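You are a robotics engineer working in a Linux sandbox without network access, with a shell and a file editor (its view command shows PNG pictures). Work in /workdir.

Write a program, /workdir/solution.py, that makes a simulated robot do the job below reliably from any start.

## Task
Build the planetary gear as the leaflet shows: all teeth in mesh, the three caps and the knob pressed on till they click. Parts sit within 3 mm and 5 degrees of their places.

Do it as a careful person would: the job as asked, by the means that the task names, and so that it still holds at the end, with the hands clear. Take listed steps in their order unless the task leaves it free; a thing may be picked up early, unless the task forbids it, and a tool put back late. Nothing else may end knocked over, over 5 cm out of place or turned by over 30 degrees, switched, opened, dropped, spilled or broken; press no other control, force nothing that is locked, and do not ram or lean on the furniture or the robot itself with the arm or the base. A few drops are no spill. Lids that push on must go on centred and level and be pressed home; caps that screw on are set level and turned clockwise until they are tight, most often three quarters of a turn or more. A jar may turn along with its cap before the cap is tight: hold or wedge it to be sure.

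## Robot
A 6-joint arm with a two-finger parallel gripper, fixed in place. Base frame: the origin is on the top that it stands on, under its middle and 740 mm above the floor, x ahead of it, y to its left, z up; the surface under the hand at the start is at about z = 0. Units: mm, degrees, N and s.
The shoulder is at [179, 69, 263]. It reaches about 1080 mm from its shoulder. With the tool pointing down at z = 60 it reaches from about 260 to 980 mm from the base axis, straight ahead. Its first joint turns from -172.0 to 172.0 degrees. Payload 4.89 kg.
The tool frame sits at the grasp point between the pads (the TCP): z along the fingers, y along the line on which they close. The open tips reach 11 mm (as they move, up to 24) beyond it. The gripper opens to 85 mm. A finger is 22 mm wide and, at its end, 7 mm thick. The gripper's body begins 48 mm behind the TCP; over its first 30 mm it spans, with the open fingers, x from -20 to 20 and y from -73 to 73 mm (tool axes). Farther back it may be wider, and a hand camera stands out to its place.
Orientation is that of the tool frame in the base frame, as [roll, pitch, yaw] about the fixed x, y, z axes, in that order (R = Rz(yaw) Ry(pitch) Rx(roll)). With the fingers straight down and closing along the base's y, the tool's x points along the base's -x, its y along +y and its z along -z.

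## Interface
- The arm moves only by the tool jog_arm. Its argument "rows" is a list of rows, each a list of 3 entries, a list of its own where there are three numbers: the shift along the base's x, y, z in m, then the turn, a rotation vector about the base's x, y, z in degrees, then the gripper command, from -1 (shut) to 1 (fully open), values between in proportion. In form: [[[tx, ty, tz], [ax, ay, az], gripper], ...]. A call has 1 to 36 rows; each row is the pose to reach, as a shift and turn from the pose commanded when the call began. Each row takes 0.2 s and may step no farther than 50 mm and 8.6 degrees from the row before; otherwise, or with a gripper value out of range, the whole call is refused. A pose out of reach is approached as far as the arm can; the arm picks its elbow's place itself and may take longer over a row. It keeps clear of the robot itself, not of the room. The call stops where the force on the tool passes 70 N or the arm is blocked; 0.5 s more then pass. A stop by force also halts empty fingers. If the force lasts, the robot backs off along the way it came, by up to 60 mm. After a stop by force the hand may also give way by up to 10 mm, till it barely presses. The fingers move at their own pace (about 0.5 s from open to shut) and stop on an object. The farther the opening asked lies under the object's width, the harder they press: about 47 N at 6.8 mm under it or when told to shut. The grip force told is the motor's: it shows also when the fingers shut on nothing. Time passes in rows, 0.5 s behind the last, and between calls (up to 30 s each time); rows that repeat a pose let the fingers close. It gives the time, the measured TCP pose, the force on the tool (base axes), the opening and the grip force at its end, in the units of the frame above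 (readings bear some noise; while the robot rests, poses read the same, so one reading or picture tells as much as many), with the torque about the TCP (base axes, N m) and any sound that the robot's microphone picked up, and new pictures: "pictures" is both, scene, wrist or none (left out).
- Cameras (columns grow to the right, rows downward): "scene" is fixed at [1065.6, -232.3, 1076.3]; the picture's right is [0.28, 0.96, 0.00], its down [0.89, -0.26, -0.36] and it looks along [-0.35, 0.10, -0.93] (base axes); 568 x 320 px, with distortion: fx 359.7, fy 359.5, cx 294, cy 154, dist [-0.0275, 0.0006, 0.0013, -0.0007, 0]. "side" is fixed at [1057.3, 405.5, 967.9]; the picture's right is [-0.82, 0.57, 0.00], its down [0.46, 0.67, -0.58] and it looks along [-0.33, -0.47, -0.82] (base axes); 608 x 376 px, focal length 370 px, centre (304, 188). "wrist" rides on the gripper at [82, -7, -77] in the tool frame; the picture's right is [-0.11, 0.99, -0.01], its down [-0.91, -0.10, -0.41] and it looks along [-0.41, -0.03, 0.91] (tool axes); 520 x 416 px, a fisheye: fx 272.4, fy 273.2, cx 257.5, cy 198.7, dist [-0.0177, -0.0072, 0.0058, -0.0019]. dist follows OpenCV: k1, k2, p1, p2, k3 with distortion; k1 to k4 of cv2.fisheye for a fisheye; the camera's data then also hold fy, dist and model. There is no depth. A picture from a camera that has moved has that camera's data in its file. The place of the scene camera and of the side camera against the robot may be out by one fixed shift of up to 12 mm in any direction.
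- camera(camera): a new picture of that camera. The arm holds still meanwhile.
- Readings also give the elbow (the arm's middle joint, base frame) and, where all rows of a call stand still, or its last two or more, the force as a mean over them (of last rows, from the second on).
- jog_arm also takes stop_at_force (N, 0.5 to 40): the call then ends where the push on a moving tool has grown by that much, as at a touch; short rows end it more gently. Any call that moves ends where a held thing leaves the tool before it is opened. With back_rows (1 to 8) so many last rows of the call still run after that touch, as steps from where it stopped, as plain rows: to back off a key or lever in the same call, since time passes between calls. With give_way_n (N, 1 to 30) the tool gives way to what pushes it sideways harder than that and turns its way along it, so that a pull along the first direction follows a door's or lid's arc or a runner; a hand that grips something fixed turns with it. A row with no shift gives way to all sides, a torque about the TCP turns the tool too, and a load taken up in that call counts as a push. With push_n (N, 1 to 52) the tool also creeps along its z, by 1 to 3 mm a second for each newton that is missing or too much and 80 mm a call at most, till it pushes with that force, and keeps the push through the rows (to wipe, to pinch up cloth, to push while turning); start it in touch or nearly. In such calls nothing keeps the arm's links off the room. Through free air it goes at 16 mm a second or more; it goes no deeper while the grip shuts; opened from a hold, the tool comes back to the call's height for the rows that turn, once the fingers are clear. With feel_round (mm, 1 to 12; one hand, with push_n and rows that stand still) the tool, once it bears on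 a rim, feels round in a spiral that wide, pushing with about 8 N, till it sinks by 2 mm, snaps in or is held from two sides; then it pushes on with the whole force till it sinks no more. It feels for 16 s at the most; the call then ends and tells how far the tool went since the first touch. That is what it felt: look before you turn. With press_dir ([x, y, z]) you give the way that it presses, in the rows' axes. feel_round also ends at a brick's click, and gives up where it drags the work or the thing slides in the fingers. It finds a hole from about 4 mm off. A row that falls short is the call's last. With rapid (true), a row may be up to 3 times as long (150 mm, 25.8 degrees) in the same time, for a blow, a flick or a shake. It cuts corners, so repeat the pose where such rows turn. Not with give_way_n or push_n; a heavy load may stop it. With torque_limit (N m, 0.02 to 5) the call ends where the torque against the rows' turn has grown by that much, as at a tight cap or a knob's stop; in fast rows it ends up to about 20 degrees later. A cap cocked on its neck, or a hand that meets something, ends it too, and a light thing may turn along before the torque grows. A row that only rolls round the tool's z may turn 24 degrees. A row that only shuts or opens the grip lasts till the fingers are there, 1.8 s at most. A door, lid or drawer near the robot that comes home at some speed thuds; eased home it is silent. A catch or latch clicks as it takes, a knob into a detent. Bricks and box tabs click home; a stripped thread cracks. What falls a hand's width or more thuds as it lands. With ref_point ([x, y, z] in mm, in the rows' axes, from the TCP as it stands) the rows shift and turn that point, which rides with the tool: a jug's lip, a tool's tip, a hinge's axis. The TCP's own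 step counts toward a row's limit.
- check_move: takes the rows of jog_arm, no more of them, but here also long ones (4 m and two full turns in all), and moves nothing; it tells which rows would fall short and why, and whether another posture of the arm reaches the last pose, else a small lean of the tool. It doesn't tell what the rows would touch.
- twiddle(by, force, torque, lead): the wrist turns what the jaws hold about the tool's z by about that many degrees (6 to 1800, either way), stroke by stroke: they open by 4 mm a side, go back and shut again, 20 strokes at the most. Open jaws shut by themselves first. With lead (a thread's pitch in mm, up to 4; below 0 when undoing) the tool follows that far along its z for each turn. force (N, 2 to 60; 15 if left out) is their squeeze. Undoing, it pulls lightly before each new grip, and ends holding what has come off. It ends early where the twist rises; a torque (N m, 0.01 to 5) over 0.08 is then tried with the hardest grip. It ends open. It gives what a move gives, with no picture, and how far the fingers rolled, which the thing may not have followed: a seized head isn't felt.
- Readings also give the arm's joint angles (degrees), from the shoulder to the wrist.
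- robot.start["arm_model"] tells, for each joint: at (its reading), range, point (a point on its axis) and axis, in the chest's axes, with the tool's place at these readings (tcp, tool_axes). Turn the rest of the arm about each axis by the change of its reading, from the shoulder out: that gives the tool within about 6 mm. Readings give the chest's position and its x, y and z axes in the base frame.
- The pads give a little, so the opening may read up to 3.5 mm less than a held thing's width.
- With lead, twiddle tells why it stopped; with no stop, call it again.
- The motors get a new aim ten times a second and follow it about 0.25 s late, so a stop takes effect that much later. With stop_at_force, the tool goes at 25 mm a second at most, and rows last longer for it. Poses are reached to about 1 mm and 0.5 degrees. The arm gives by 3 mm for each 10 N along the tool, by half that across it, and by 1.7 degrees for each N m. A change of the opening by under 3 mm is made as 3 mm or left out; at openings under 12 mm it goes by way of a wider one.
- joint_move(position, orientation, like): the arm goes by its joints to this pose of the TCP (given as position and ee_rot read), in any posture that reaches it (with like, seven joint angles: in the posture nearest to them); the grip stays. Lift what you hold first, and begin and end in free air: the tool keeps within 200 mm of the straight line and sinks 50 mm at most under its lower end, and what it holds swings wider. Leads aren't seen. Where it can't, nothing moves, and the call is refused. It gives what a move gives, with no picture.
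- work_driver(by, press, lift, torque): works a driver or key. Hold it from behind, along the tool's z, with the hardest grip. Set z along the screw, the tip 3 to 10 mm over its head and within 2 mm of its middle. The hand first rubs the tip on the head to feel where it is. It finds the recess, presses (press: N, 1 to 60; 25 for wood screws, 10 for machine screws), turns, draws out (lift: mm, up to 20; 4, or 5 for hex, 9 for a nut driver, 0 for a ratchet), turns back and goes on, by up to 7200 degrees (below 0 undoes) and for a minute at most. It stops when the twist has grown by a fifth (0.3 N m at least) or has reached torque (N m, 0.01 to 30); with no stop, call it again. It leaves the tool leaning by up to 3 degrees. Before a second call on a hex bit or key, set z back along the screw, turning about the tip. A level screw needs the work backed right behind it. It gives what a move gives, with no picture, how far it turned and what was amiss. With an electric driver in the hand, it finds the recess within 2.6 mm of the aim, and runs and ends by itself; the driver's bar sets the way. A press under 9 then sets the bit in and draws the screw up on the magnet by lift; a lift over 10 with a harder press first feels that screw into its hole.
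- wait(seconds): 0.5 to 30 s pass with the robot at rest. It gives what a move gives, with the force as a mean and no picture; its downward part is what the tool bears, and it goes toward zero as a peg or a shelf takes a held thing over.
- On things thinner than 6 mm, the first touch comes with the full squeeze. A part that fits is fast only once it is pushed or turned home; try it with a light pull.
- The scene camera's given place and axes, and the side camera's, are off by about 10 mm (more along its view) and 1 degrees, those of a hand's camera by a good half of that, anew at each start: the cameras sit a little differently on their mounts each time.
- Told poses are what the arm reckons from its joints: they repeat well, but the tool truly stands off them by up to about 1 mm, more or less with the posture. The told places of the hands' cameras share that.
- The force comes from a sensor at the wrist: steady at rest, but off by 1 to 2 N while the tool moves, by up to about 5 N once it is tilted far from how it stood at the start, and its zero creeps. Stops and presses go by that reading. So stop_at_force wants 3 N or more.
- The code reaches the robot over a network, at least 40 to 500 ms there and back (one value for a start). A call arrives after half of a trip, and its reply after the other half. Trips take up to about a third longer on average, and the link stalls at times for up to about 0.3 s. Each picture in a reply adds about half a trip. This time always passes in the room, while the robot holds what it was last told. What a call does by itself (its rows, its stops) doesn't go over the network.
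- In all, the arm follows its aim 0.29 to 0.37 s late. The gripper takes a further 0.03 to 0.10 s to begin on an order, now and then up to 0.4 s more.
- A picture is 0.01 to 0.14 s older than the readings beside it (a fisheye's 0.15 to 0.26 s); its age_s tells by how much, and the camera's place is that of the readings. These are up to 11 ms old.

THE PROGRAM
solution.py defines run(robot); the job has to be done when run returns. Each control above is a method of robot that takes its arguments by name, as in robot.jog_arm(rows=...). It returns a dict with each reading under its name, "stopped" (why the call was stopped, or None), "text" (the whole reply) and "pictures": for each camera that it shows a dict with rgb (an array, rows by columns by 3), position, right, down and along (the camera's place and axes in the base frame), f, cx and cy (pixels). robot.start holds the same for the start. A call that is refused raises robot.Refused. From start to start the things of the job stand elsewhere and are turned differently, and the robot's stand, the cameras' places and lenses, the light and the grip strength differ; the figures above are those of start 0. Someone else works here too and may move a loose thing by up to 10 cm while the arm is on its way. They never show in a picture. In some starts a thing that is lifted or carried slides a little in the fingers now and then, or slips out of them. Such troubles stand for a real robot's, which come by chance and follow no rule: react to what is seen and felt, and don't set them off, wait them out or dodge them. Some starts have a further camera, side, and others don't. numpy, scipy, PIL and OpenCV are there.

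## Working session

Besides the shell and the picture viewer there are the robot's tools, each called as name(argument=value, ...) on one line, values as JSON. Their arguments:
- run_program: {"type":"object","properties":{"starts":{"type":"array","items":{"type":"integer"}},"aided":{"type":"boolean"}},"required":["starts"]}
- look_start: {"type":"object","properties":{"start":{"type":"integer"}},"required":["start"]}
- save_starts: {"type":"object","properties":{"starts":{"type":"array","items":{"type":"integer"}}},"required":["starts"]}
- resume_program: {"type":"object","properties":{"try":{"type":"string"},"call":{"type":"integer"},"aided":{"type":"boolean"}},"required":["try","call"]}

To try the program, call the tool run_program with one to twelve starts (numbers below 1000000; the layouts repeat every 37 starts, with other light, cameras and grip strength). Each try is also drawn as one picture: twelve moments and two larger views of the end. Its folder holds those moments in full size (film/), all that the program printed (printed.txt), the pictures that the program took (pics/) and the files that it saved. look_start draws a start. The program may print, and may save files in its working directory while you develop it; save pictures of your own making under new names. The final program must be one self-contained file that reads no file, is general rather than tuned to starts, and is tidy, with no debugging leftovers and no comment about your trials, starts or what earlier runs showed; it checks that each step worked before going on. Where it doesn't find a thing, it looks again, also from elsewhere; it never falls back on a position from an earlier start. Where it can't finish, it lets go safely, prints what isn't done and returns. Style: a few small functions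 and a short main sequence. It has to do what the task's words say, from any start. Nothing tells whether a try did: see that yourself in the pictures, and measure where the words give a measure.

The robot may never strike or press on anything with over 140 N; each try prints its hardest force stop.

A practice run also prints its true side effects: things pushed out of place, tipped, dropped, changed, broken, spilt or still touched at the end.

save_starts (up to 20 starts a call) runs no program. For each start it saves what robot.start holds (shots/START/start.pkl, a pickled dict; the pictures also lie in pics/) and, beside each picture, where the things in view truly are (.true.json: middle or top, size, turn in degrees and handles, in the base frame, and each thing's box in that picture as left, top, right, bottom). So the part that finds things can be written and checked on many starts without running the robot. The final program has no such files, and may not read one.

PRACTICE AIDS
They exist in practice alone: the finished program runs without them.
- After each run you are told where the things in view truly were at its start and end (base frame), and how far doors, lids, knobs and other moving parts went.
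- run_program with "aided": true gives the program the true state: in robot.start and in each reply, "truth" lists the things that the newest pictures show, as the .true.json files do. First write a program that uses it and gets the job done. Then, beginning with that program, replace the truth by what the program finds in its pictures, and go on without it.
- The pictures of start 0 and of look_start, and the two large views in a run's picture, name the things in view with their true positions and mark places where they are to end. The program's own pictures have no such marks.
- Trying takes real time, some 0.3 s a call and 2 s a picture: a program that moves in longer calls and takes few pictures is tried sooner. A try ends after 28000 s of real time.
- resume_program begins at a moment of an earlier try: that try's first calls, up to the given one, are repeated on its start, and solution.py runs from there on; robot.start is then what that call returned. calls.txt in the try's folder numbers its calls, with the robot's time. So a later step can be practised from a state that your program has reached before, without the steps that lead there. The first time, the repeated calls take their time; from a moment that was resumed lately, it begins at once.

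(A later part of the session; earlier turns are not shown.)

View /workdir/v/m.png

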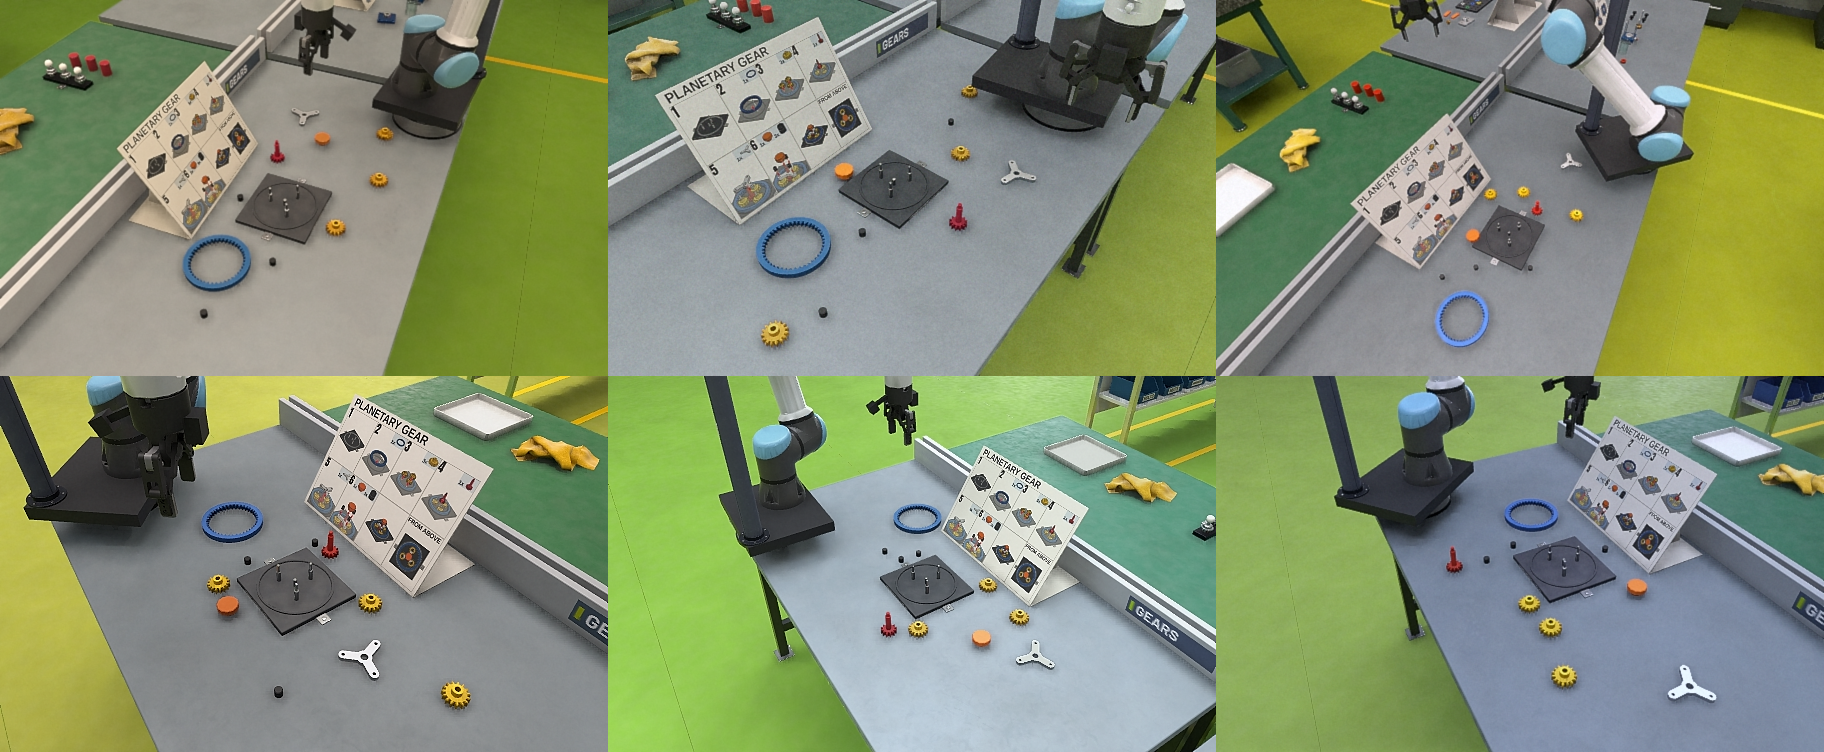

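```bash
cd /workdir; mkdir -p ex; cat > ex/lib0.py <<'E'
import numpy as np, cv2, pickle, time
from scipy.spatial.transform import Rotation as Rot
DOWN=np.diag([-1.,1,-1])
def Rz(a): return Rot.from_euler('z',a,degrees=True).as_matrix()
def Ry(a): return Rot.from_euler('y',a,degrees=True).as_matrix()
def Rx(a): return Rot.from_euler('x',a,degrees=True).as_matrix()
class Arm:
    def __init__(s,robot):
        s.r=robot; s.last=robot.start; s.g=robot.start['finger_gap']/42.5-1; s.g=min(s.g,1); s.sync(); s.shots=[]
    def meas(s): return np.array(s.last['position']),Rot.from_euler('xyz',s.last['ee_rot'],degrees=True).as_matrix()
    def sync(s): s.p,s.R=s.meas()
    def go(s,p=None,R=None,gap=None,step=45,turn=8,hold=0,show=True,**kw):
        p=s.p if p is None else np.array(p,float); R=s.R if R is None else R
        if gap is not None: s.g=float(np.clip(gap/42.5-1,-1,1))
        while True:
            d=p-s.p; rv=Rot.from_matrix(R@s.R.T).as_rotvec(degrees=True)
            n=max(1,int(np.ceil(max(np.linalg.norm(d)/step,np.linalg.norm(rv)/turn))))
            m=min(n,36-hold)
            rows=[[(d*k/n/1000).tolist(),(rv*k/n).tolist(),s.g] for k in range(1,m+1)]
            rows+=[rows[-1]]*hold
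            s.last=s.r.jog_arm(rows=rows,**kw)
            s.p=s.p+d*m/n; s.R=Rot.from_rotvec(rv*m/n,degrees=True).as_matrix()@s.R
            L=s.last
            if show: print('cmd',s.p.round(1),'t',L['t'],L['position'],L['ee_rot'],'F',L['force'],'T',L['torque'],'gap',L['finger_gap'],L['grip_force'],L['stopped'],{k:v for k,v in L.items() if k not in('stopped','text','t','position','ee_rot','force','torque','finger_gap','grip_force','joint angles','elbow','chest position','chest axes','pictures','truth')})
            if L['stopped'] or 'push_n' in kw: s.sync(); return L
            if m==n: return L
    def shot(s,name,cam='wrist'):
        r=s.r.camera(camera=cam); s.last=r if 'position' in r else s.last
        s.shots.append((name,r)); return r
    def save(s): pickle.dump(s.shots,open('shots.pkl','wb'))
E
cat > ex/e1.py <<'E'
def run(robot):
    a=Arm(robot)
    print(robot.start.get('truth'))
    R=Ry(-32)@DOWN
    for (x,z) in [(470,215),(420,130)]:
        for y in (-400,-520,-640):
            a.go([x,y,z],R,hold=1); r=a.shot('leaf')
    print(r['text'], r.keys())
    a.go([330,-520,200],DOWN,hold=1); a.shot('base')
    a.go([330,-520,100],DOWN,hold=1); a.shot('base')
    for n,p in [('cap',(272,-314)),('ring',(457,-206)),('sun',(120,-625)),('planet',(189,-663)),('knob',(308,-782)),('carrier',(380,-850))]:
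        a.go([a.p[0],a.p[1],150]); a.go([p[0],p[1],150]); a.go([p[0],p[1],90 if n=='sun' else 50],hold=1); a.shot(n)
    a.save()
E
cat ex/lib0.py ex/e1.py > solution.py
```

```text
(no output)
```

run_program(starts=[33], aided=true)

```text
start 33: the program ran to its end; ended at 49 s after 40 calls; force stops 0; side effects: none; picture: runs/003_start33/film.png
truly, at the start (base frame, mm): ring gear middle [457.0, -206.0, 2.0], turned 110.0 degrees; planet gear middle [455.0, -616.0, 9.0], turned 29.0 degrees; planet gear middle [448.0, -765.0, 9.0], turned -167.0 degrees; planet gear middle [189.0, -663.0, 9.0], turned 51.0 degrees; sun gear middle [120.0, -625.0, 31.0], turned 75.0 degrees; planet carrier middle [398.0, -904.0, 0.0], turned -161.0 degrees; axle cap middle [296.0, -378.0, 3.0], turned -100.0 degrees; axle cap middle [272.0, -314.0, 3.0], turned -3.0 degrees; axle cap middle [358.0, -380.0, 3.0], turned 15.0 degrees; drive knob middle [308.0, -782.0, 8.0], turned 86.0 degrees; gear leaflet middle [595.0, -522.0, 133.0], turned -88.0 degrees
truly, at the end (base frame, mm): ring gear middle [457.0, -206.0, 2.0], turned 110.0 degrees; planet gear middle [455.0, -616.0, 9.0], turned 29.0 degrees; planet gear middle [448.0, -765.0, 9.0], turned -167.0 degrees; planet gear middle [189.0, -663.0, 9.0], turned 51.0 degrees; sun gear middle [120.0, -625.0, 31.0], turned 75.0 degrees; planet carrier middle [398.0, -904.0, 0.0], turned -161.0 degrees; axle cap middle [296.0, -378.0, 3.0], turned -100.0 degrees; axle cap middle [272.0, -314.0, 3.0], turned -3.0 degrees; axle cap middle [358.0, -380.0, 3.0], turned 15.0 degrees; drive knob middle [308.0, -782.0, 8.0], turned 86.0 degrees; gear leaflet middle [595.0, -522.0, 133.0], turned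 -88.0 degrees
 179.9] F [-0.2, 0.0, 0.7] T [-0.01, -0.04, 0.03] gap 85.3 0.1 None {"joints allow a turn about the tool's z of": [220.0, -130.0]}
cmd [ 457. -206.  150.] t 29.2 [456.8, -205.7, 150.1] [-179.8, -0.1, 179.9] F [-0.5, 0.4, 0.0] T [-0.05, -0.06, 0.0] gap 85.3 0.1 None {"joints allow a turn about the tool's z of": [220.0, -130.0]}
cmd [ 120. -625.  150.] t 32.5 [119.5, -625.6, 150.0] [-180.0, -0.1, 179.9] F [0.0, 0.0, 0.8] T [-0.03, 0.04, 0.0] gap 85.3 0.1 None {"joints allow a turn about the tool's z of": [270.0, -70.0]}
cmd [ 120. -625.   90.] t 33.9 [120.1, -625.3, 90.0] [-179.9, -0.2, 179.9] F [0.0, -0.2, 0.9] T [0.02, 0.03, 0.04] gap 85.3 0.0 None {"joints allow a turn about the tool's z of": [270.0, -70.0]}
cmd [ 120. -625.  150.] t 35.5 [120.1, -625.1, 149.7] [-179.8, -0.2, 179.9] F [-0.8, 0.1, -0.2] T [-0.02, -0.12, 0.0] gap 85.3 0.1 None {"joints allow a turn about the tool's z of": [270.0, -70.0]}
cmd [ 189. -663.  150.] t 36.8 [189.3, -662.8, 149.5] [-180.0, -0.3, 179.9] F [-0.1, 0.3, 0.4] T [-0.04, -0.02, 0.02] gap 85.3 0.0 None {"joints allow a turn about the tool's z of": [260.0, -80.0]}
cmd [ 189. -663.   50.] t 38.5 [188.9, -662.9, 49.3] [-179.9, -0.2, 179.9] F [-0.1, -0.4, 0.2] T [0.02, -0.01, 0.02] gap 85.3 0.0 None {"joints allow a turn about the tool's z of": [260.0, -80.0]}
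cmd [ 189. -663.  150.] t 40.3 [188.9, -662.9, 150.1] [-179.8, -0.2, 179.9] F [-0.5, 0.2, -0.1] T [-0.03, -0.03, -0.01] gap 85.3 0.1 None {"joints allow a turn about the tool's z of": [260.0, -80.0]}
cmd [ 308. -782.  150.] t 42.1 [308.7, -781.8, 149.8] [-179.9, -0.2, -180.0] F [-0.9, 0.5, 0.2] T [-0.08, -0.12, 0.0] gap 85.3 0.0 None {"joints allow a turn about the tool's z of": [250.0, -90.0]}
cmd [ 308. -782.   50.] t 43.7 [308.2, -781.8, 50.0] [-179.9, -0.2, 179.9] F [-0.7, -0.4, 0.4] T [0.05, -0.08, 0.03] gap 85.3 0.0 None {"joints allow a turn about the tool's z of": [250.0, -90.0]}
cmd [ 308. -782.  150.] t 45.5 [308.2, -782.1, 150.1] [-179.8, -0.2, 179.9] F [0.2, 0.0, 0.9] T [-0.02, 0.03, -0.01] gap 85.3 0.1 None {"joints allow a turn about the tool's z of": [250.0, -90.0]}
cmd [ 380. -850.  150.] t 47.0 [380.7, -849.5, 150.6] [-179.9, -0.3, -180.0] F [-0.3, -0.3, 0.7] T [0.04, -0.05, 0.01] gap 85.3 0.0 None {"joints allow a turn about the tool's z of": [250.0, -90.0]}
cmd [ 380. -850.   50.] t 48.7 [380.2, -849.8, 50.1] [-179.9, -0.2, 179.9] F [-0.5, -0.4, 0.7] T [0.07, -0.07, 0.02] gap 85.3 0.0 None {"joints allow a turn about the tool's z of": [250.0, -90.0]}
```

```bash
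cd /workdir; ls runs/003_start33 runs/003_start33/pics | head -50; sed -n 2,22p runs/003_start33/printed.txt | cut -c1-250; head -5 runs/003_start33/calls.txt | cut -c1-200; cat > mont.py <<'E'
import sys,cv2,numpy as np,glob
def mont(ims,cols,out='v/m.png',scale=1):
    h=max(i.shape[0] for i in ims); w=max(i.shape[1] for i in ims)
    ims=[cv2.copyMakeBorder(i,0,h-i.shape[0],0,w-i.shape[1],cv2.BORDER_CONSTANT) for i in ims]
    while len(ims)%cols: ims.append(np.zeros_like(ims[0]))
    m=np.vstack([np.hstack(ims[r:r+cols]) for r in range(0,len(ims),cols)])
    if scale!=1: m=cv2.resize(m,None,fx=scale,fy=scale,interpolation=cv2.INTER_CUBIC if scale>1 else cv2.INTER_AREA)
    cv2.imwrite(out,m)
if __name__=='__main__':
    mont([cv2.imread(f) for f in sys.argv[3:]],int(sys.argv[1]),scale=float(sys.argv[2]))
E
python3 mont.py 3 1.2 $(ls runs/003_start33/pics/*wrist.png | head -6)
```

```text
runs/003_start33:
calls.txt
film
film.png
pics
printed.txt
shots.pkl
solution.py

runs/003_start33/pics:
000_scene.json
000_scene.png
000_side.json
000_side.png
000_wrist.json
000_wrist.png
002_wrist.json
002_wrist.png
004_wrist.json
004_wrist.png
007_wrist.json
007_wrist.png
009_wrist.json
009_wrist.png
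011_wrist.json
011_wrist.png
014_wrist.json
014_wrist.png
016_wrist.json
016_wrist.png
018_wrist.json
018_wrist.png
023_wrist.json
023_wrist.png
028_wrist.json
028_wrist.png
033_wrist.json
033_wrist.png
038_wrist.json
038_wrist.png
043_wrist.json
043_wrist.png
048_wrist.json
048_wrist.png
cmd [ 470. -400.  215.] t 2.0 [469.9, -399.5, 215.1] [-179.9, 31.8, 179.9] F [1.1, -2.1, -0.5] T [0.27, 0.16, 0.15] gap 85.3 0.1 None {"joints allow a turn about the tool's z of": [240.0, -100.0]}
cmd [ 470. -520.  215.] t 4.1 [470.3, -519.7, 215.0] [180.0, 31.9, 179.8] F [0.5, -1.9, -0.4] T [0.24, 0.08, 0.11] gap 85.3 0.0 None {"joints allow a turn about the tool's z of": [240.0, -100.0]}
cmd [ 470. -640.  215.] t 6.1 [470.3, -639.8, 214.6] [180.0, 31.9, 179.9] F [0.9, -2.4, -0.2] T [0.3, 0.15, 0.16] gap 85.3 0.1 None {"joints allow a turn about the tool's z of": [250.0, -100.0]}
cmd [ 420. -400.  130.] t 8.7 [420.3, -399.8, 129.7] [-179.8, 31.9, 179.9] F [0.7, -2.5, -0.9] T [0.3, 0.04, 0.16] gap 85.3 0.1 None {"joints allow a turn about the tool's z of": [250.0, -100.0]}
cmd [ 420. -520.  130.] t 10.7 [420.3, -520.1, 130.1] [-179.9, 31.9, 179.8] F [0.9, -1.8, -0.3] T [0.21, 0.16, 0.12] gap 85.3 0.0 None {"joints allow a turn about the tool's z of": [250.0, -90.0]}
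cmd [ 420. -640.  130.] t 12.7 [420.3, -640.1, 130.3] [180.0, 31.9, 179.9] F [1.2, -1.8, -0.8] T [0.2, 0.14, 0.12] gap 85.3 0.1 None {"joints allow a turn about the tool's z of": [250.0, -90.0]}
taken dict_keys(['stopped', 'text', 'taken', 'truth', 'pictures'])
cmd [ 330. -520.  200.] t 14.9 [330.2, -519.7, 200.1] [-179.8, -0.1, 179.9] F [0.0, 0.3, -0.5] T [-0.05, 0.02, 0.01] gap 85.3 0.1 None {"joints allow a turn about the tool's z of": [250.0, -100.0]}
cmd [ 330. -520.  100.] t 16.9 [330.2, -519.8, 99.8] [-179.9, -0.2, 179.9] F [0.0, -0.1, 0.1] T [0.0, 0.02, 0.01] gap 85.3 0.0 None {"joints allow a turn about the tool's z of": [250.0, -100.0]}
cmd [ 330. -520.  150.] t 18.5 [330.3, -519.8, 150.4] [-179.8, -0.2, 179.9] F [0.0, -0.2, 0.4] T [0.01, 0.03, -0.01] gap 85.3 0.1 None {"joints allow a turn about the tool's z of": [250.0, -100.0]}
cmd [ 272. -314.  150.] t 20.4 [272.2, -313.8, 150.4] [-179.6, -0.1, 179.9] F [-0.1, 0.0, 0.6] T [0.0, -0.04, 0.01] gap 85.3 0.1 None {"joints allow a turn about the tool's z of": [250.0, -90.0]}
cmd [ 272. -314.   50.] t 22.0 [271.9, -313.8, 50.1] [-179.8, -0.2, 179.9] F [-0.2, 0.2, 0.8] T [-0.01, -0.03, 0.02] gap 85.3 0.0 None {"joints allow a turn about the tool's z of": [250.0, -90.0]}
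cmd [ 272. -314.  150.] t 23.8 [271.8, -313.4, 150.0] [-179.8, -0.2, 179.9] F [-0.4, 0.3, -0.4] T [-0.06, -0.04, -0.01] gap 85.3 0.1 None {"joints allow a turn about the tool's z of": [250.0, -90.0]}
cmd [ 457. -206.  150.] t 25.7 [457.5, -205.4, 150.0] [-179.7, -0.4, 179.9] F [0.3, 0.1, 0.2] T [-0.02, 0.03, 0.02] gap 85.3 0.1 None {"joints allow a turn about the tool's z of": [220.0, -130.0]}
cmd [ 457. -206.   50.] t 27.4 [457.1, -206.0, 49.7] [-179.9, -0.2, 179.9] F [-0.2, 0.0, 0.7] T [-0.01, -0.04, 0.03] gap 85.3 0.1 None {"joints allow a turn about the tool's z of": [220.0, -130.0]}
cmd [ 457. -206.  150.] t 29.2 [456.8, -205.7, 150.1] [-179.8, -0.1, 179.9] F [-0.5, 0.4, 0.0] T [-0.05, -0.06, 0.0] gap 85.3 0.1 None {"joints allow a turn about the tool's z of": [220.0, -130.0]}
cmd [ 120. -625.  150.] t 32.5 [119.5, -625.6, 150.0] [-180.0, -0.1, 179.9] F [0.0, 0.0, 0.8] T [-0.03, 0.04, 0.0] gap 85.3 0.1 None {"joints allow a turn about the tool's z of": [270.0, -70.0]}
cmd [ 120. -625.   90.] t 33.9 [120.1, -625.3, 90.0] [-179.9, -0.2, 179.9] F [0.0, -0.2, 0.9] T [0.02, 0.03, 0.04] gap 85.3 0.0 None {"joints allow a turn about the tool's z of": [270.0, -70.0]}
cmd [ 120. -625.  150.] t 35.5 [120.1, -625.1, 149.7] [-179.8, -0.2, 179.9] F [-0.8, 0.1, -0.2] T [-0.02, -0.12, 0.0] gap 85.3 0.1 None {"joints allow a turn about the tool's z of": [270.0, -70.0]}
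cmd [ 189. -663.  150.] t 36.8 [189.3, -662.8, 149.5] [-180.0, -0.3, 179.9] F [-0.1, 0.3, 0.4] T [-0.04, -0.02, 0.02] gap 85.3 0.0 None {"joints allow a turn about the tool's z of": [260.0, -80.0]}
cmd [ 189. -663.   50.] t 38.5 [188.9, -662.9, 49.3] [-179.9, -0.2, 179.9] F [-0.1, -0.4, 0.2] T [0.02, -0.01, 0.02] gap 85.3 0.0 None {"joints allow a turn about the tool's z of": [260.0, -80.0]}
1 2.0 s jog_arm
2 2.2 s camera
3 4.1 s jog_arm
4 4.3 s camera
5 6.1 s jog_arm
```

View /workdir/v/m.png

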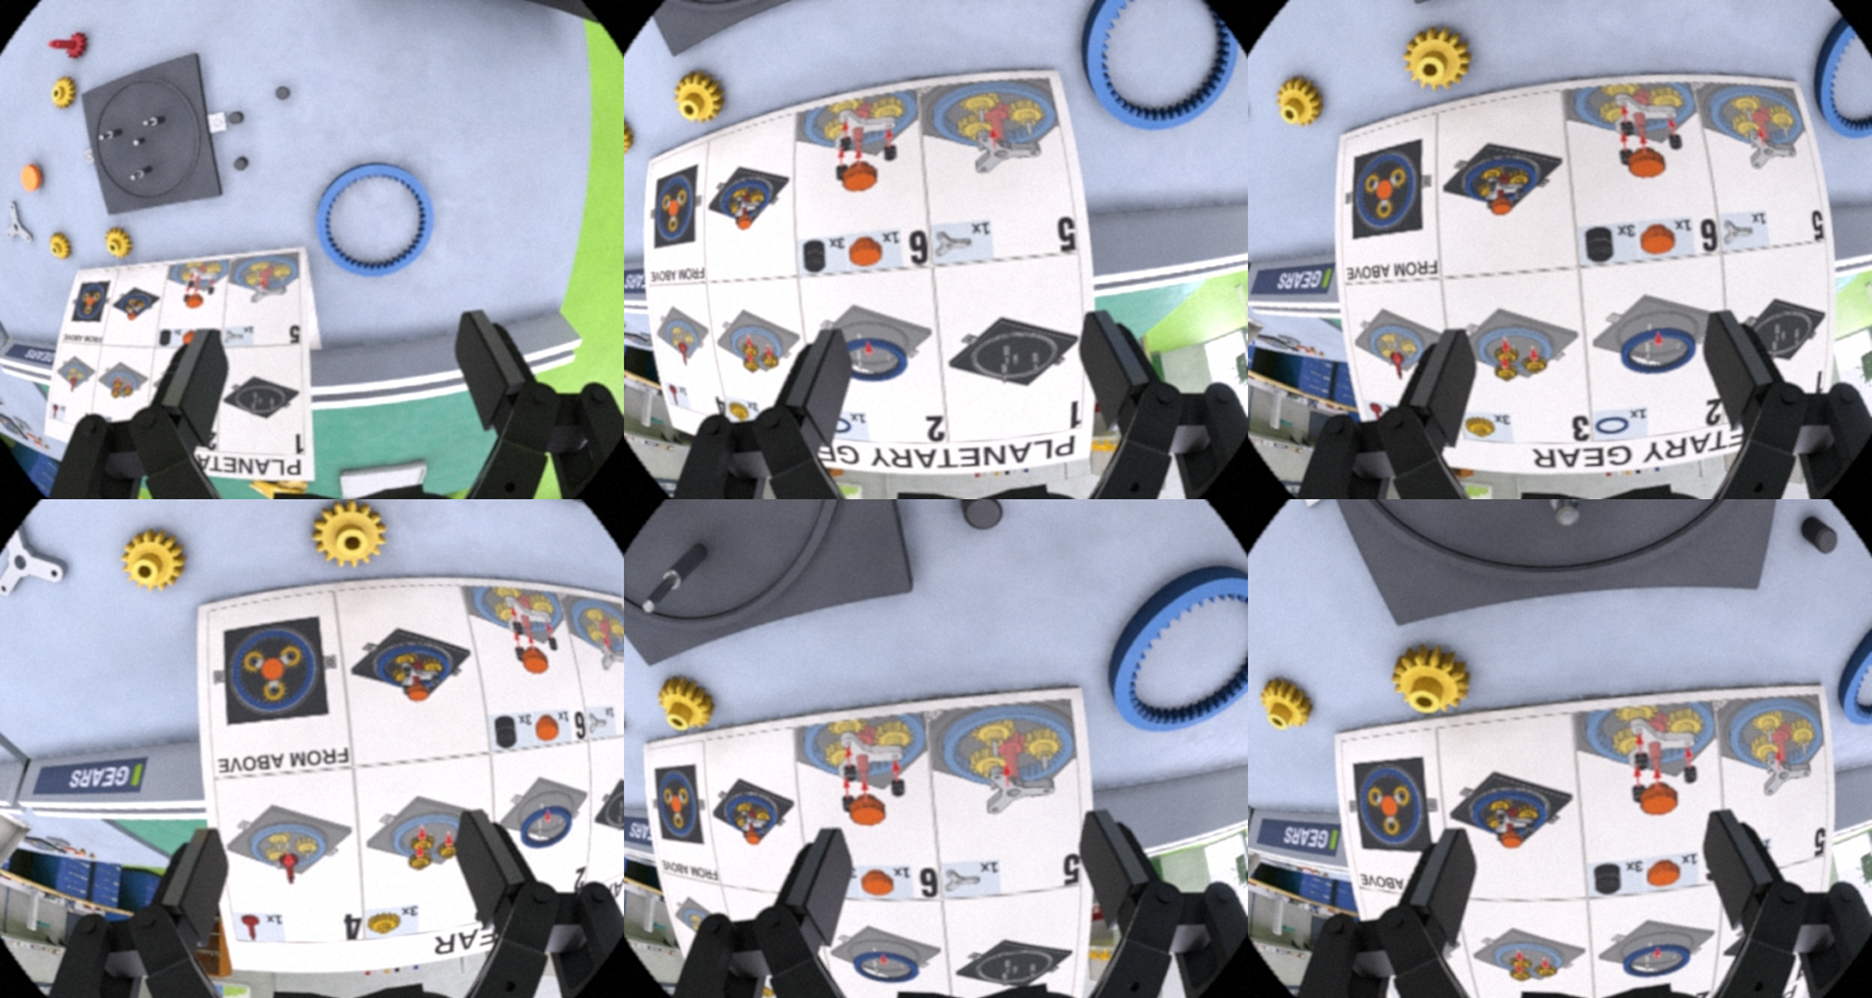

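```bash
cd /workdir; python3 - <<'E'
import cv2
from mont import mont
P='runs/003_start33/pics/%03d_wrist.png'
ims=[cv2.resize(cv2.imread(P%18)[20:330,80:440],None,fx=1.7,fy=1.7,interpolation=cv2.INTER_CUBIC),cv2.resize(cv2.imread(P%28)[50:360,80:440],None,fx=1.7,fy=1.7,interpolation=cv2.INTER_CUBIC)]
for n in (23,33,38,43):
    ims.append(cv2.resize(cv2.imread(P%n)[160:290,190:340],None,fx=4,fy=4,interpolation=cv2.INTER_CUBIC))
mont(ims,3)
E
```

```text
(no output)
```

View /workdir/v/m.png

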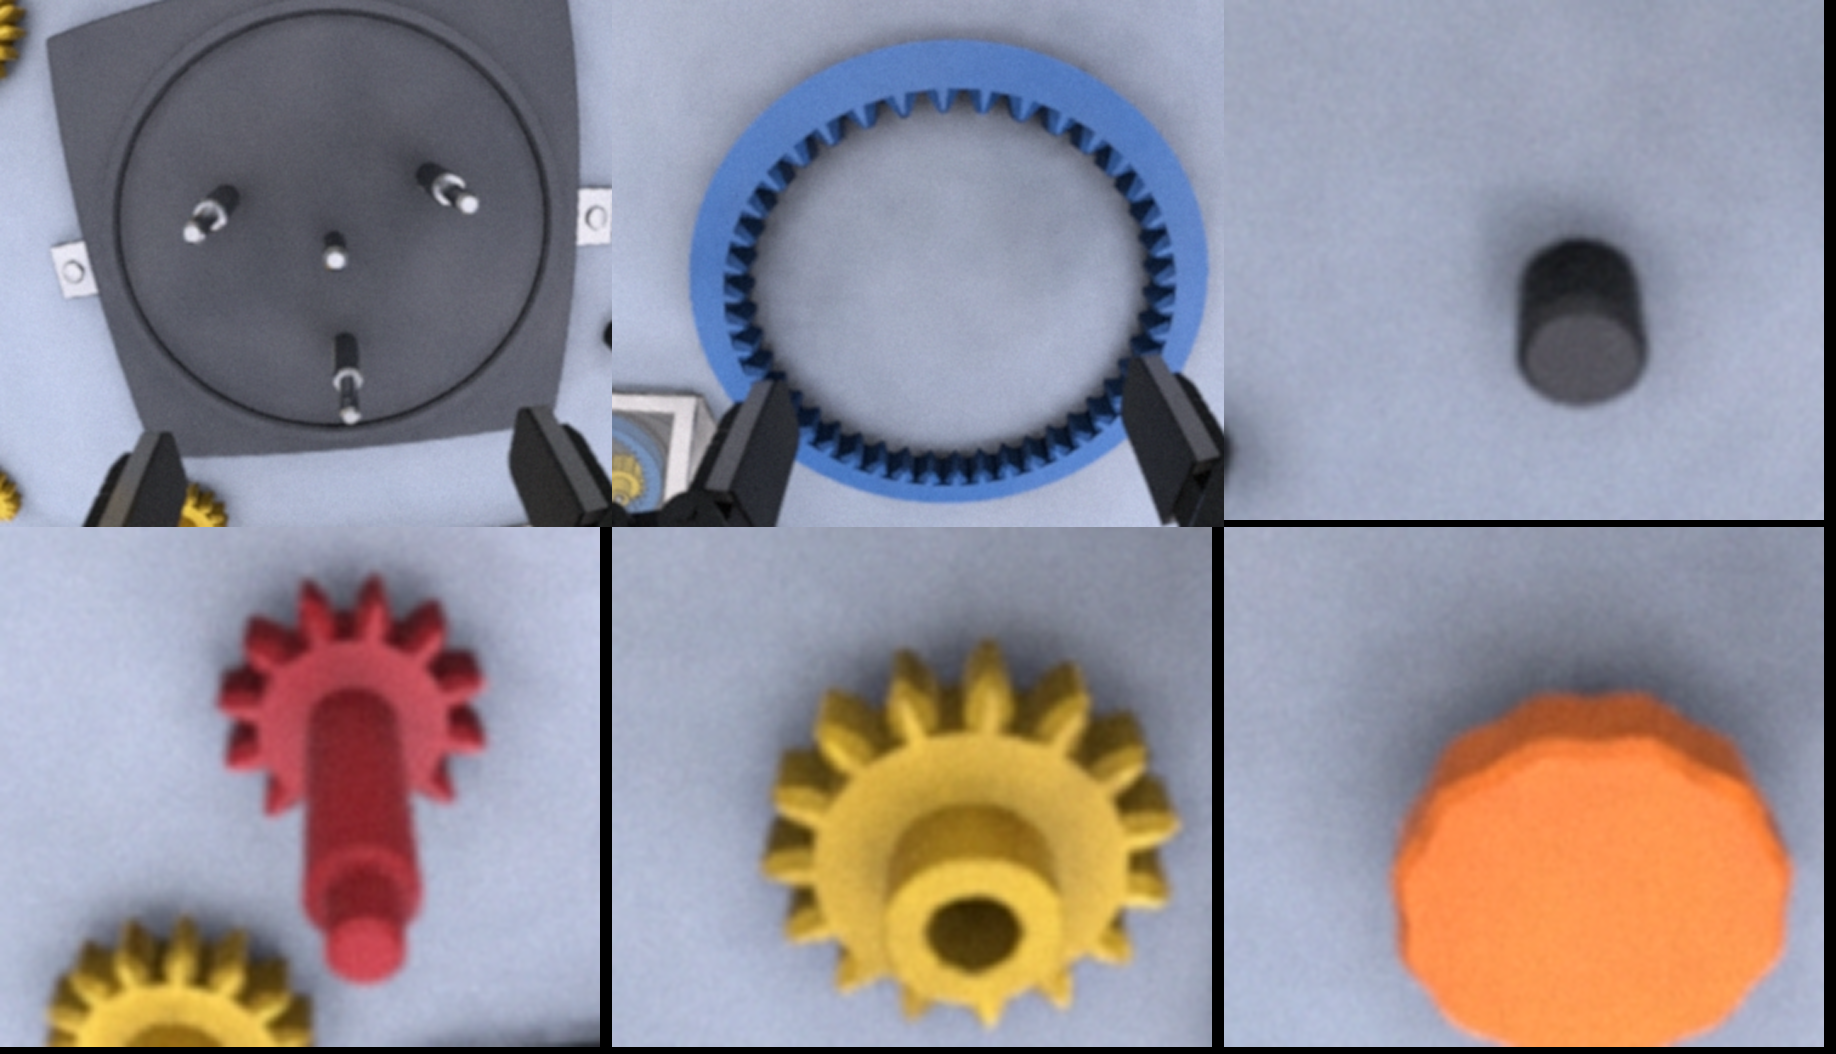

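```bash
cd /workdir; cat > ex/cam.py <<'E'
import numpy as np, cv2
def axes(c): return np.array([c['right'],c['down'],c['along']],float)
def project(c,P):
    q=(np.asarray(P,float)-c['position'])@axes(c).T
    d=c.get('dist',np.zeros(5)); fy=c.get('fy',c['f'])
    if c.get('model')=='fisheye':
        r=np.hypot(q[...,0],q[...,1]); t=np.arctan2(r,q[...,2]); t2=t*t
        k=t*(1+t2*(d[0]+t2*(d[1]+t2*(d[2]+t2*d[3]))))/np.maximum(r,1e-9)
        x,y=q[...,0]*k,q[...,1]*k
    else:
        a,b=q[...,0]/q[...,2],q[...,1]/q[...,2]; r2=a*a+b*b; k=1+r2*(d[0]+r2*(d[1]+r2*d[4]))
        x=a*k+2*d[2]*a*b+d[3]*(r2+2*a*a); y=b*k+d[2]*(r2+2*b*b)+2*d[3]*a*b
    return np.stack([c['f']*x+c['cx'],fy*y+c['cy']],-1)
def warp(c,P,interp=cv2.INTER_CUBIC):
    uv=project(c,P).astype(np.float32)
    return cv2.remap(c['rgb'],uv[...,0],uv[...,1],interp)
E
python3 - <<'E'
import pickle,json,glob,numpy as np,cv2,sys
sys.path.insert(0,'ex')
from cam import *
from mont import mont
from scipy.spatial.transform import Rotation as Rot
ims=[]
for i in range(40):
    d=pickle.load(open(f'shots/{i}/start.pkl','rb'))
    R=Rot.from_euler('xyz',d['ee_rot'],degrees=True).as_matrix(); w=d['pictures']['wrist']
    if i<12: print(i,(R.T@(w['position']-d['position'])).round(1),(R.T@w['along']).round(3),(R.T@w['right']).round(3),w['f'],w['cx'],w['cy'],w['rgb'].shape,d['arm_model']['point'][0],d['chest position'])
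    L=[t for f in glob.glob(f'shots/{i}/pics/*.true.json') for t in json.load(open(f))['things'] if 'leaf' in t['name']]
    if not L: continue
    t=L[0]; a=np.radians(t['yaw']); u=np.array([np.cos(a),np.sin(a),0]); n=np.array([np.sin(a),-np.cos(a),0])
    c=np.array(t['centre']); W,D,H=t['size']
    foot=c+n*D/2-[0,0,H/2]; top=c-n*D*.4+[0,0,H/2]
    X,Y=np.meshgrid(np.linspace(-.53,.53,300),np.linspace(-.05,1.05,200))
    P=top+Y[...,None]*(foot-top)+X[...,None]*W*u
    ims.append(warp(d['pictures']['side'],P)[...,::-1])
mont(ims,6)
E
```

```text
0 [ 82.   -6.1 -76.3] [-0.408 -0.032  0.913] [-0.103  0.995 -0.011] 272.4 257.5 198.7 (416, 520, 3) [60.0, 0.0, 0.0] [0.1, 0.1, 263.0]
1 [ 78.7   5.4 -77. ] [-0.422  0.036  0.906] [-0.029  0.998 -0.053] 238.4 269.8 202.8 (416, 520, 3) [60.0, 0.0, 0.0] [0.1, -0.0, 263.2]
2 [ 77.9  -6.2 -77.8] [-0.421  0.01   0.907] [-0.004  1.    -0.013] 255.3 265.4 198.9 (416, 520, 3) [60.0, 0.0, 0.0] [-0.1, -0.1, 263.2]
3 [ 84.2  -4.4 -76.8] [-0.354  0.031  0.935] [ 0.032  0.999 -0.021] 265.9 247.6 220.2 (416, 520, 3) [60.0, 0.0, 0.0] [-0.0, 0.2, 262.9]
4 [ 79.2   3.3 -79.1] [-0.401  0.046  0.915] [-0.074  0.994 -0.083] 268.8 244.9 203.1 (416, 520, 3) [60.0, 0.0, 0.0] [0.1, 0.2, 262.9]
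5 [ 77.4  -5.2 -75.5] [-0.38   0.044  0.924] [ 0.07   0.997 -0.018] 252.3 263.1 208.2 (416, 520, 3) [60.0, 0.0, 0.0] [0.1, -0.0, 263.0]
6 [ 80.9  -2.8 -74.4] [-0.405  0.014  0.914] [0.038 0.999 0.001] 246.3 261.8 203.1 (416, 520, 3) [60.0, 0.0, 0.0] [-0.1, -0.0, 262.9]
7 [ 73.7   2.1 -73.2] [-0.475 -0.004  0.88 ] [0.021 1.    0.016] 258.1 253.4 200.5 (416, 520, 3) [60.0, 0.0, 0.0] [-0.0, -0.0, 263.1]
8 [ 77.7  -3.1 -76.3] [-0.371  0.008  0.929] [-0.086  0.995 -0.043] 263.9 253.7 206.1 (416, 520, 3) [60.0, 0.0, 0.0] [0.0, -0.0, 263.0]
9 [ 79.7   0.2 -72.2] [-0.491  0.037  0.87 ] [-0.068  0.994 -0.081] 253.9 264.6 210.3 (416, 520, 3) [60.0, 0.0, 0.0] [-0.1, 0.2, 263.2]
10 [ 82.5   5.4 -79.4] [-0.447  0.019  0.894] [-0.015  1.    -0.029] 260.0 269.1 207.2 (416, 520, 3) [60.0, 0.0, 0.0] [-0.2, -0.1, 262.9]
11 [ 77.8   3.1 -72.8] [-0.478  0.003  0.878] [0.063 0.998 0.03 ] 256.1 275.6 217.1 (416, 520, 3) [60.0, 0.0, 0.0] [-0.2, 0.0, 263.0]
```

View /workdir/v/m.png

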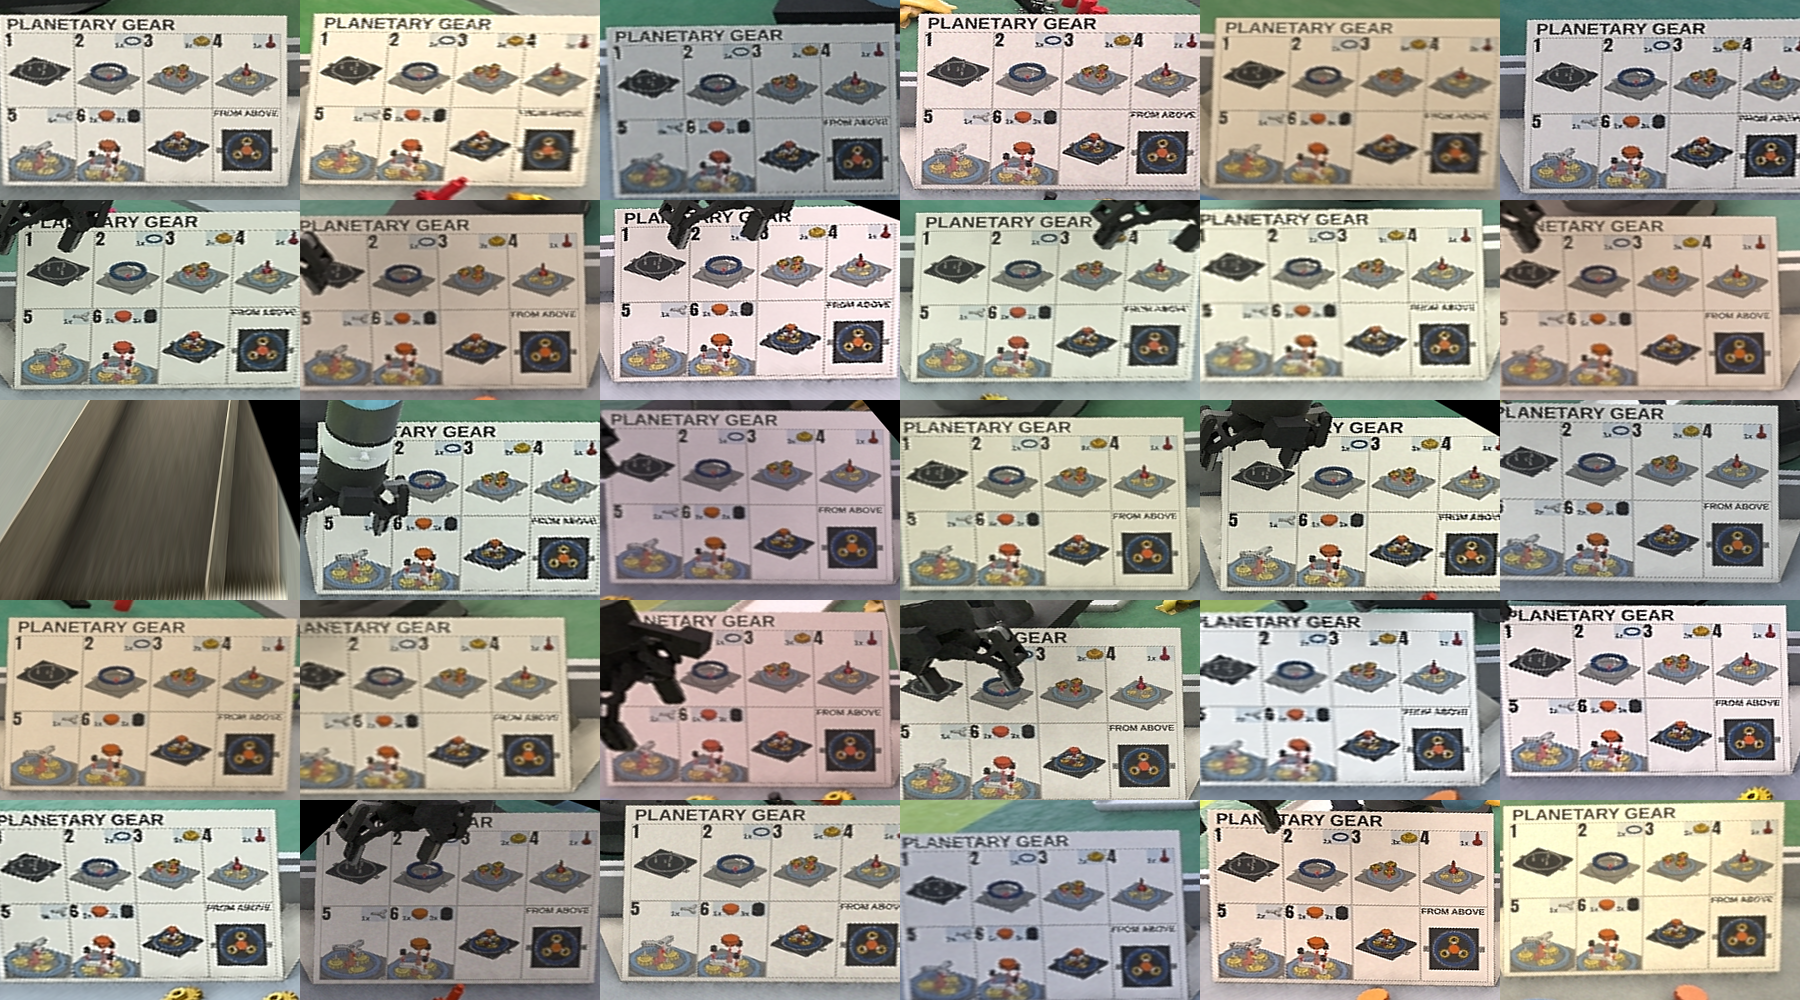

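```bash
cd /workdir; cat > ex/e2.py <<'E'
def run(robot):
    a=Arm(robot)
    def look(n,p,R):
        L=a.go(p,R,hold=2,pictures='wrist',show=False); a.shots.append((n,L))
        if L['stopped']: print(n,L['text'])
    for yaw in (0,90,-90,-180):
        look('base',[320,-520,75],Rz(yaw)@DOWN)
        look('base',np.array([320,-520,110])+Rz(yaw)@[50,0,0],Rz(yaw)@DOWN)
        look('base',[320,-520,70],Rz(yaw)@Ry(20)@DOWN)
        look('base',np.array([320,-520,70])+Rz(yaw)@[-30,0,0],Rz(yaw)@Ry(-20)@DOWN)
    a.go([320,-520,130],Rz(-90)@DOWN); a.go(R=DOWN)
    for n,p,z,yaw in [('cap',(272,-314),20,0),('ring',(457,-206),45,0),('sun',(120,-625),45,-30),('planet',(448,-765),30,-60),('knob',(308,-782),25,-30),('carrier',(398,-904),30,-66)]:
        a.go([a.p[0],a.p[1],150],show=False); Q=Rz(yaw); P=np.array([*p,0.])
        if n!='carrier':
            a.go(P+[0,0,150],Q@DOWN,show=False)
            look(n,P+Q@[20,0,z+15],Q@Ry(20)@DOWN)
            look(n,P+Q@[0,0,z],Q@DOWN)
        else:
            a.go(P+Q@[-60,0,150],Q@DOWN,show=False)
            look(n,P+Q@[0,0,z+30],Q@Ry(-15)@DOWN)
        look(n,P+Q@[-15,0,z],Q@Ry(-22)@DOWN)
    a.go(P+Q@[-80,0,100],Q@DOWN)
    a.go(R=Rz(-150)@DOWN)
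    look(n,P+Q@[-45,0,30],Q@Ry(-10)@Rz(-175)@DOWN)
    a.save()
E
cat ex/lib0.py ex/e2.py > solution.py
```

```text
(no output)
```

run_program(starts=[33], aided=true)

```text
start 33: the program ran to its end; ended at 116 s after 50 calls; force stops 0; side effects: none; picture: runs/004_start33/film.png
truly, at the start (base frame, mm): ring gear middle [457.0, -206.0, 2.0], turned 110.0 degrees; planet gear middle [455.0, -616.0, 9.0], turned 29.0 degrees; planet gear middle [448.0, -765.0, 9.0], turned -167.0 degrees; planet gear middle [189.0, -663.0, 9.0], turned 51.0 degrees; sun gear middle [120.0, -625.0, 31.0], turned 75.0 degrees; planet carrier middle [398.0, -904.0, 0.0], turned -161.0 degrees; axle cap middle [296.0, -378.0, 3.0], turned -100.0 degrees; axle cap middle [272.0, -314.0, 3.0], turned -3.0 degrees; axle cap middle [358.0, -380.0, 3.0], turned 15.0 degrees; drive knob middle [308.0, -782.0, 8.0], turned 86.0 degrees; gear leaflet middle [595.0, -522.0, 133.0], turned -88.0 degrees
truly, at the end (base frame, mm): ring gear middle [457.0, -206.0, 2.0], turned 110.0 degrees; planet gear middle [455.0, -616.0, 9.0], turned 29.0 degrees; planet gear middle [448.0, -765.0, 9.0], turned -167.0 degrees; planet gear middle [189.0, -663.0, 9.0], turned 51.0 degrees; sun gear middle [120.0, -625.0, 31.0], turned 75.0 degrees; planet carrier middle [398.0, -904.0, 0.0], turned -161.0 degrees; axle cap middle [296.0, -378.0, 3.0], turned -100.0 degrees; axle cap middle [272.0, -314.0, 3.0], turned -3.0 degrees; axle cap middle [358.0, -380.0, 3.0], turned 15.0 degrees; drive knob middle [308.0, -782.0, 8.0], turned 86.0 degrees; gear leaflet middle [595.0, -522.0, 133.0], turned -88.0 degrees
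cmd [ 320. -520.  130.] t 44.3 [320.2, -520.2, 129.9] [179.9, 0.1, 90.0] F [-0.2, -0.7, -0.5] T [0.11, -0.02, 0.01] gap 85.3 0.0 None {"joints allow a turn about the tool's z of": [160.0, -180.0]}
cmd [ 320. -520.  130.] t 47.6 [320.5, -520.4, 130.1] [179.8, 0.0, 179.9] F [-1.0, -0.3, 0.3] T [0.03, -0.1, 0.0] gap 85.3 0.0 None {"joints allow a turn about the tool's z of": [250.0, -90.0]}
cmd [ 365.5 -830.9  100. ] t 108.6 [361.5, -823.1, 139.2] [-180.0, 7.8, 114.0] F [-0.7, 0.4, 0.8] T [-0.04, -0.09, 0.03] gap 85.3 0.0 None {"joints allow a turn about the tool's z of": [180.0, -160.0]}
cmd [ 365.5 -830.9  100. ] t 111.6 [361.6, -823.4, 138.8] [179.8, 7.5, 30.1] F [-0.3, 0.5, 0.9] T [-0.05, -0.06, 0.02] gap 85.3 0.0 None {"joints allow a turn about the tool's z of": [100.0, -240.0]}
```

```bash
cd /workdir; python3 - <<'E'
import pickle,cv2,numpy as np,sys
sys.path.insert(0,'ex')
from cam import *
from mont import mont
S=pickle.load(open('runs/004_start33/shots.pkl','rb'))
print(S[-3][1]['text'][:900]); print(S[-2][1]['text'][:200])
pos={'base':(312,-520,25),'cap':(272,-314,3),'ring':(457,-206,5),'sun':(120,-625,30),'planet':(448,-765,9),'knob':(308,-782,8),'carrier':(398,-904,0)}
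rad={'base':65,'cap':18,'ring':80,'sun':38,'planet':32,'knob':32,'carrier':55}
ims=[]
for i,(n,L) in enumerate(S):
    c=L['pictures']['wrist']; u=project(c,pos[n]); r=rad[n]*c['f']/np.linalg.norm(pos[n]-c['position'])
    k=2*r/440
    im=cv2.warpAffine(c['rgb'][...,::-1],np.array([[-k,0,u[0]+r],[0,-k,u[1]+r]]),(440,440),flags=cv2.INTER_CUBIC|cv2.WARP_INVERSE_MAP)
    cv2.putText(im,str(i),(5,20),0,.7,(0,0,255),2); ims.append(im)
mont([ims[i] for i in (2,3,7,18,24,25,27,30,22,31,32,33)],4)
E
```

```text
t: 105.2
position: [394.0, -895.8, 99.1]
ee_rot: [179.9, 22.7, 114.0]
force: [0.6, -0.7, 1.3]
mean force: [0.8, -1.36, 1.43]
torque: [0.15, 0.13, -0.02]
finger_gap: 85.3
grip_force: 0.1
joint angles: [-78.9, 67.7, 0.0, 43.1, 133.0, 84.9, -12.0]
elbow: [143.1, -385.1, 424.1]
joints allow a turn about the tool's z of: [180.0, -160.0]
chest position: [-0.2, -0.0, 263.2]
chest axes: [[1.0, 0.0, 0.0], [0.0, 1.0, 0.0], [0.0, 0.0, 1.0]]
t: 106.8
position: [387.6, -883.2, 69.3]
ee_rot: [179.8, 29.8, 114.0]
force: [1.0, -1.1, 1.4]
mean force: [0.85, -0.96, 1.84]
torque: [0.22, 0.18, -0.02]
finger_gap: 85.3
grip_force: 0.2
joint angles:
```

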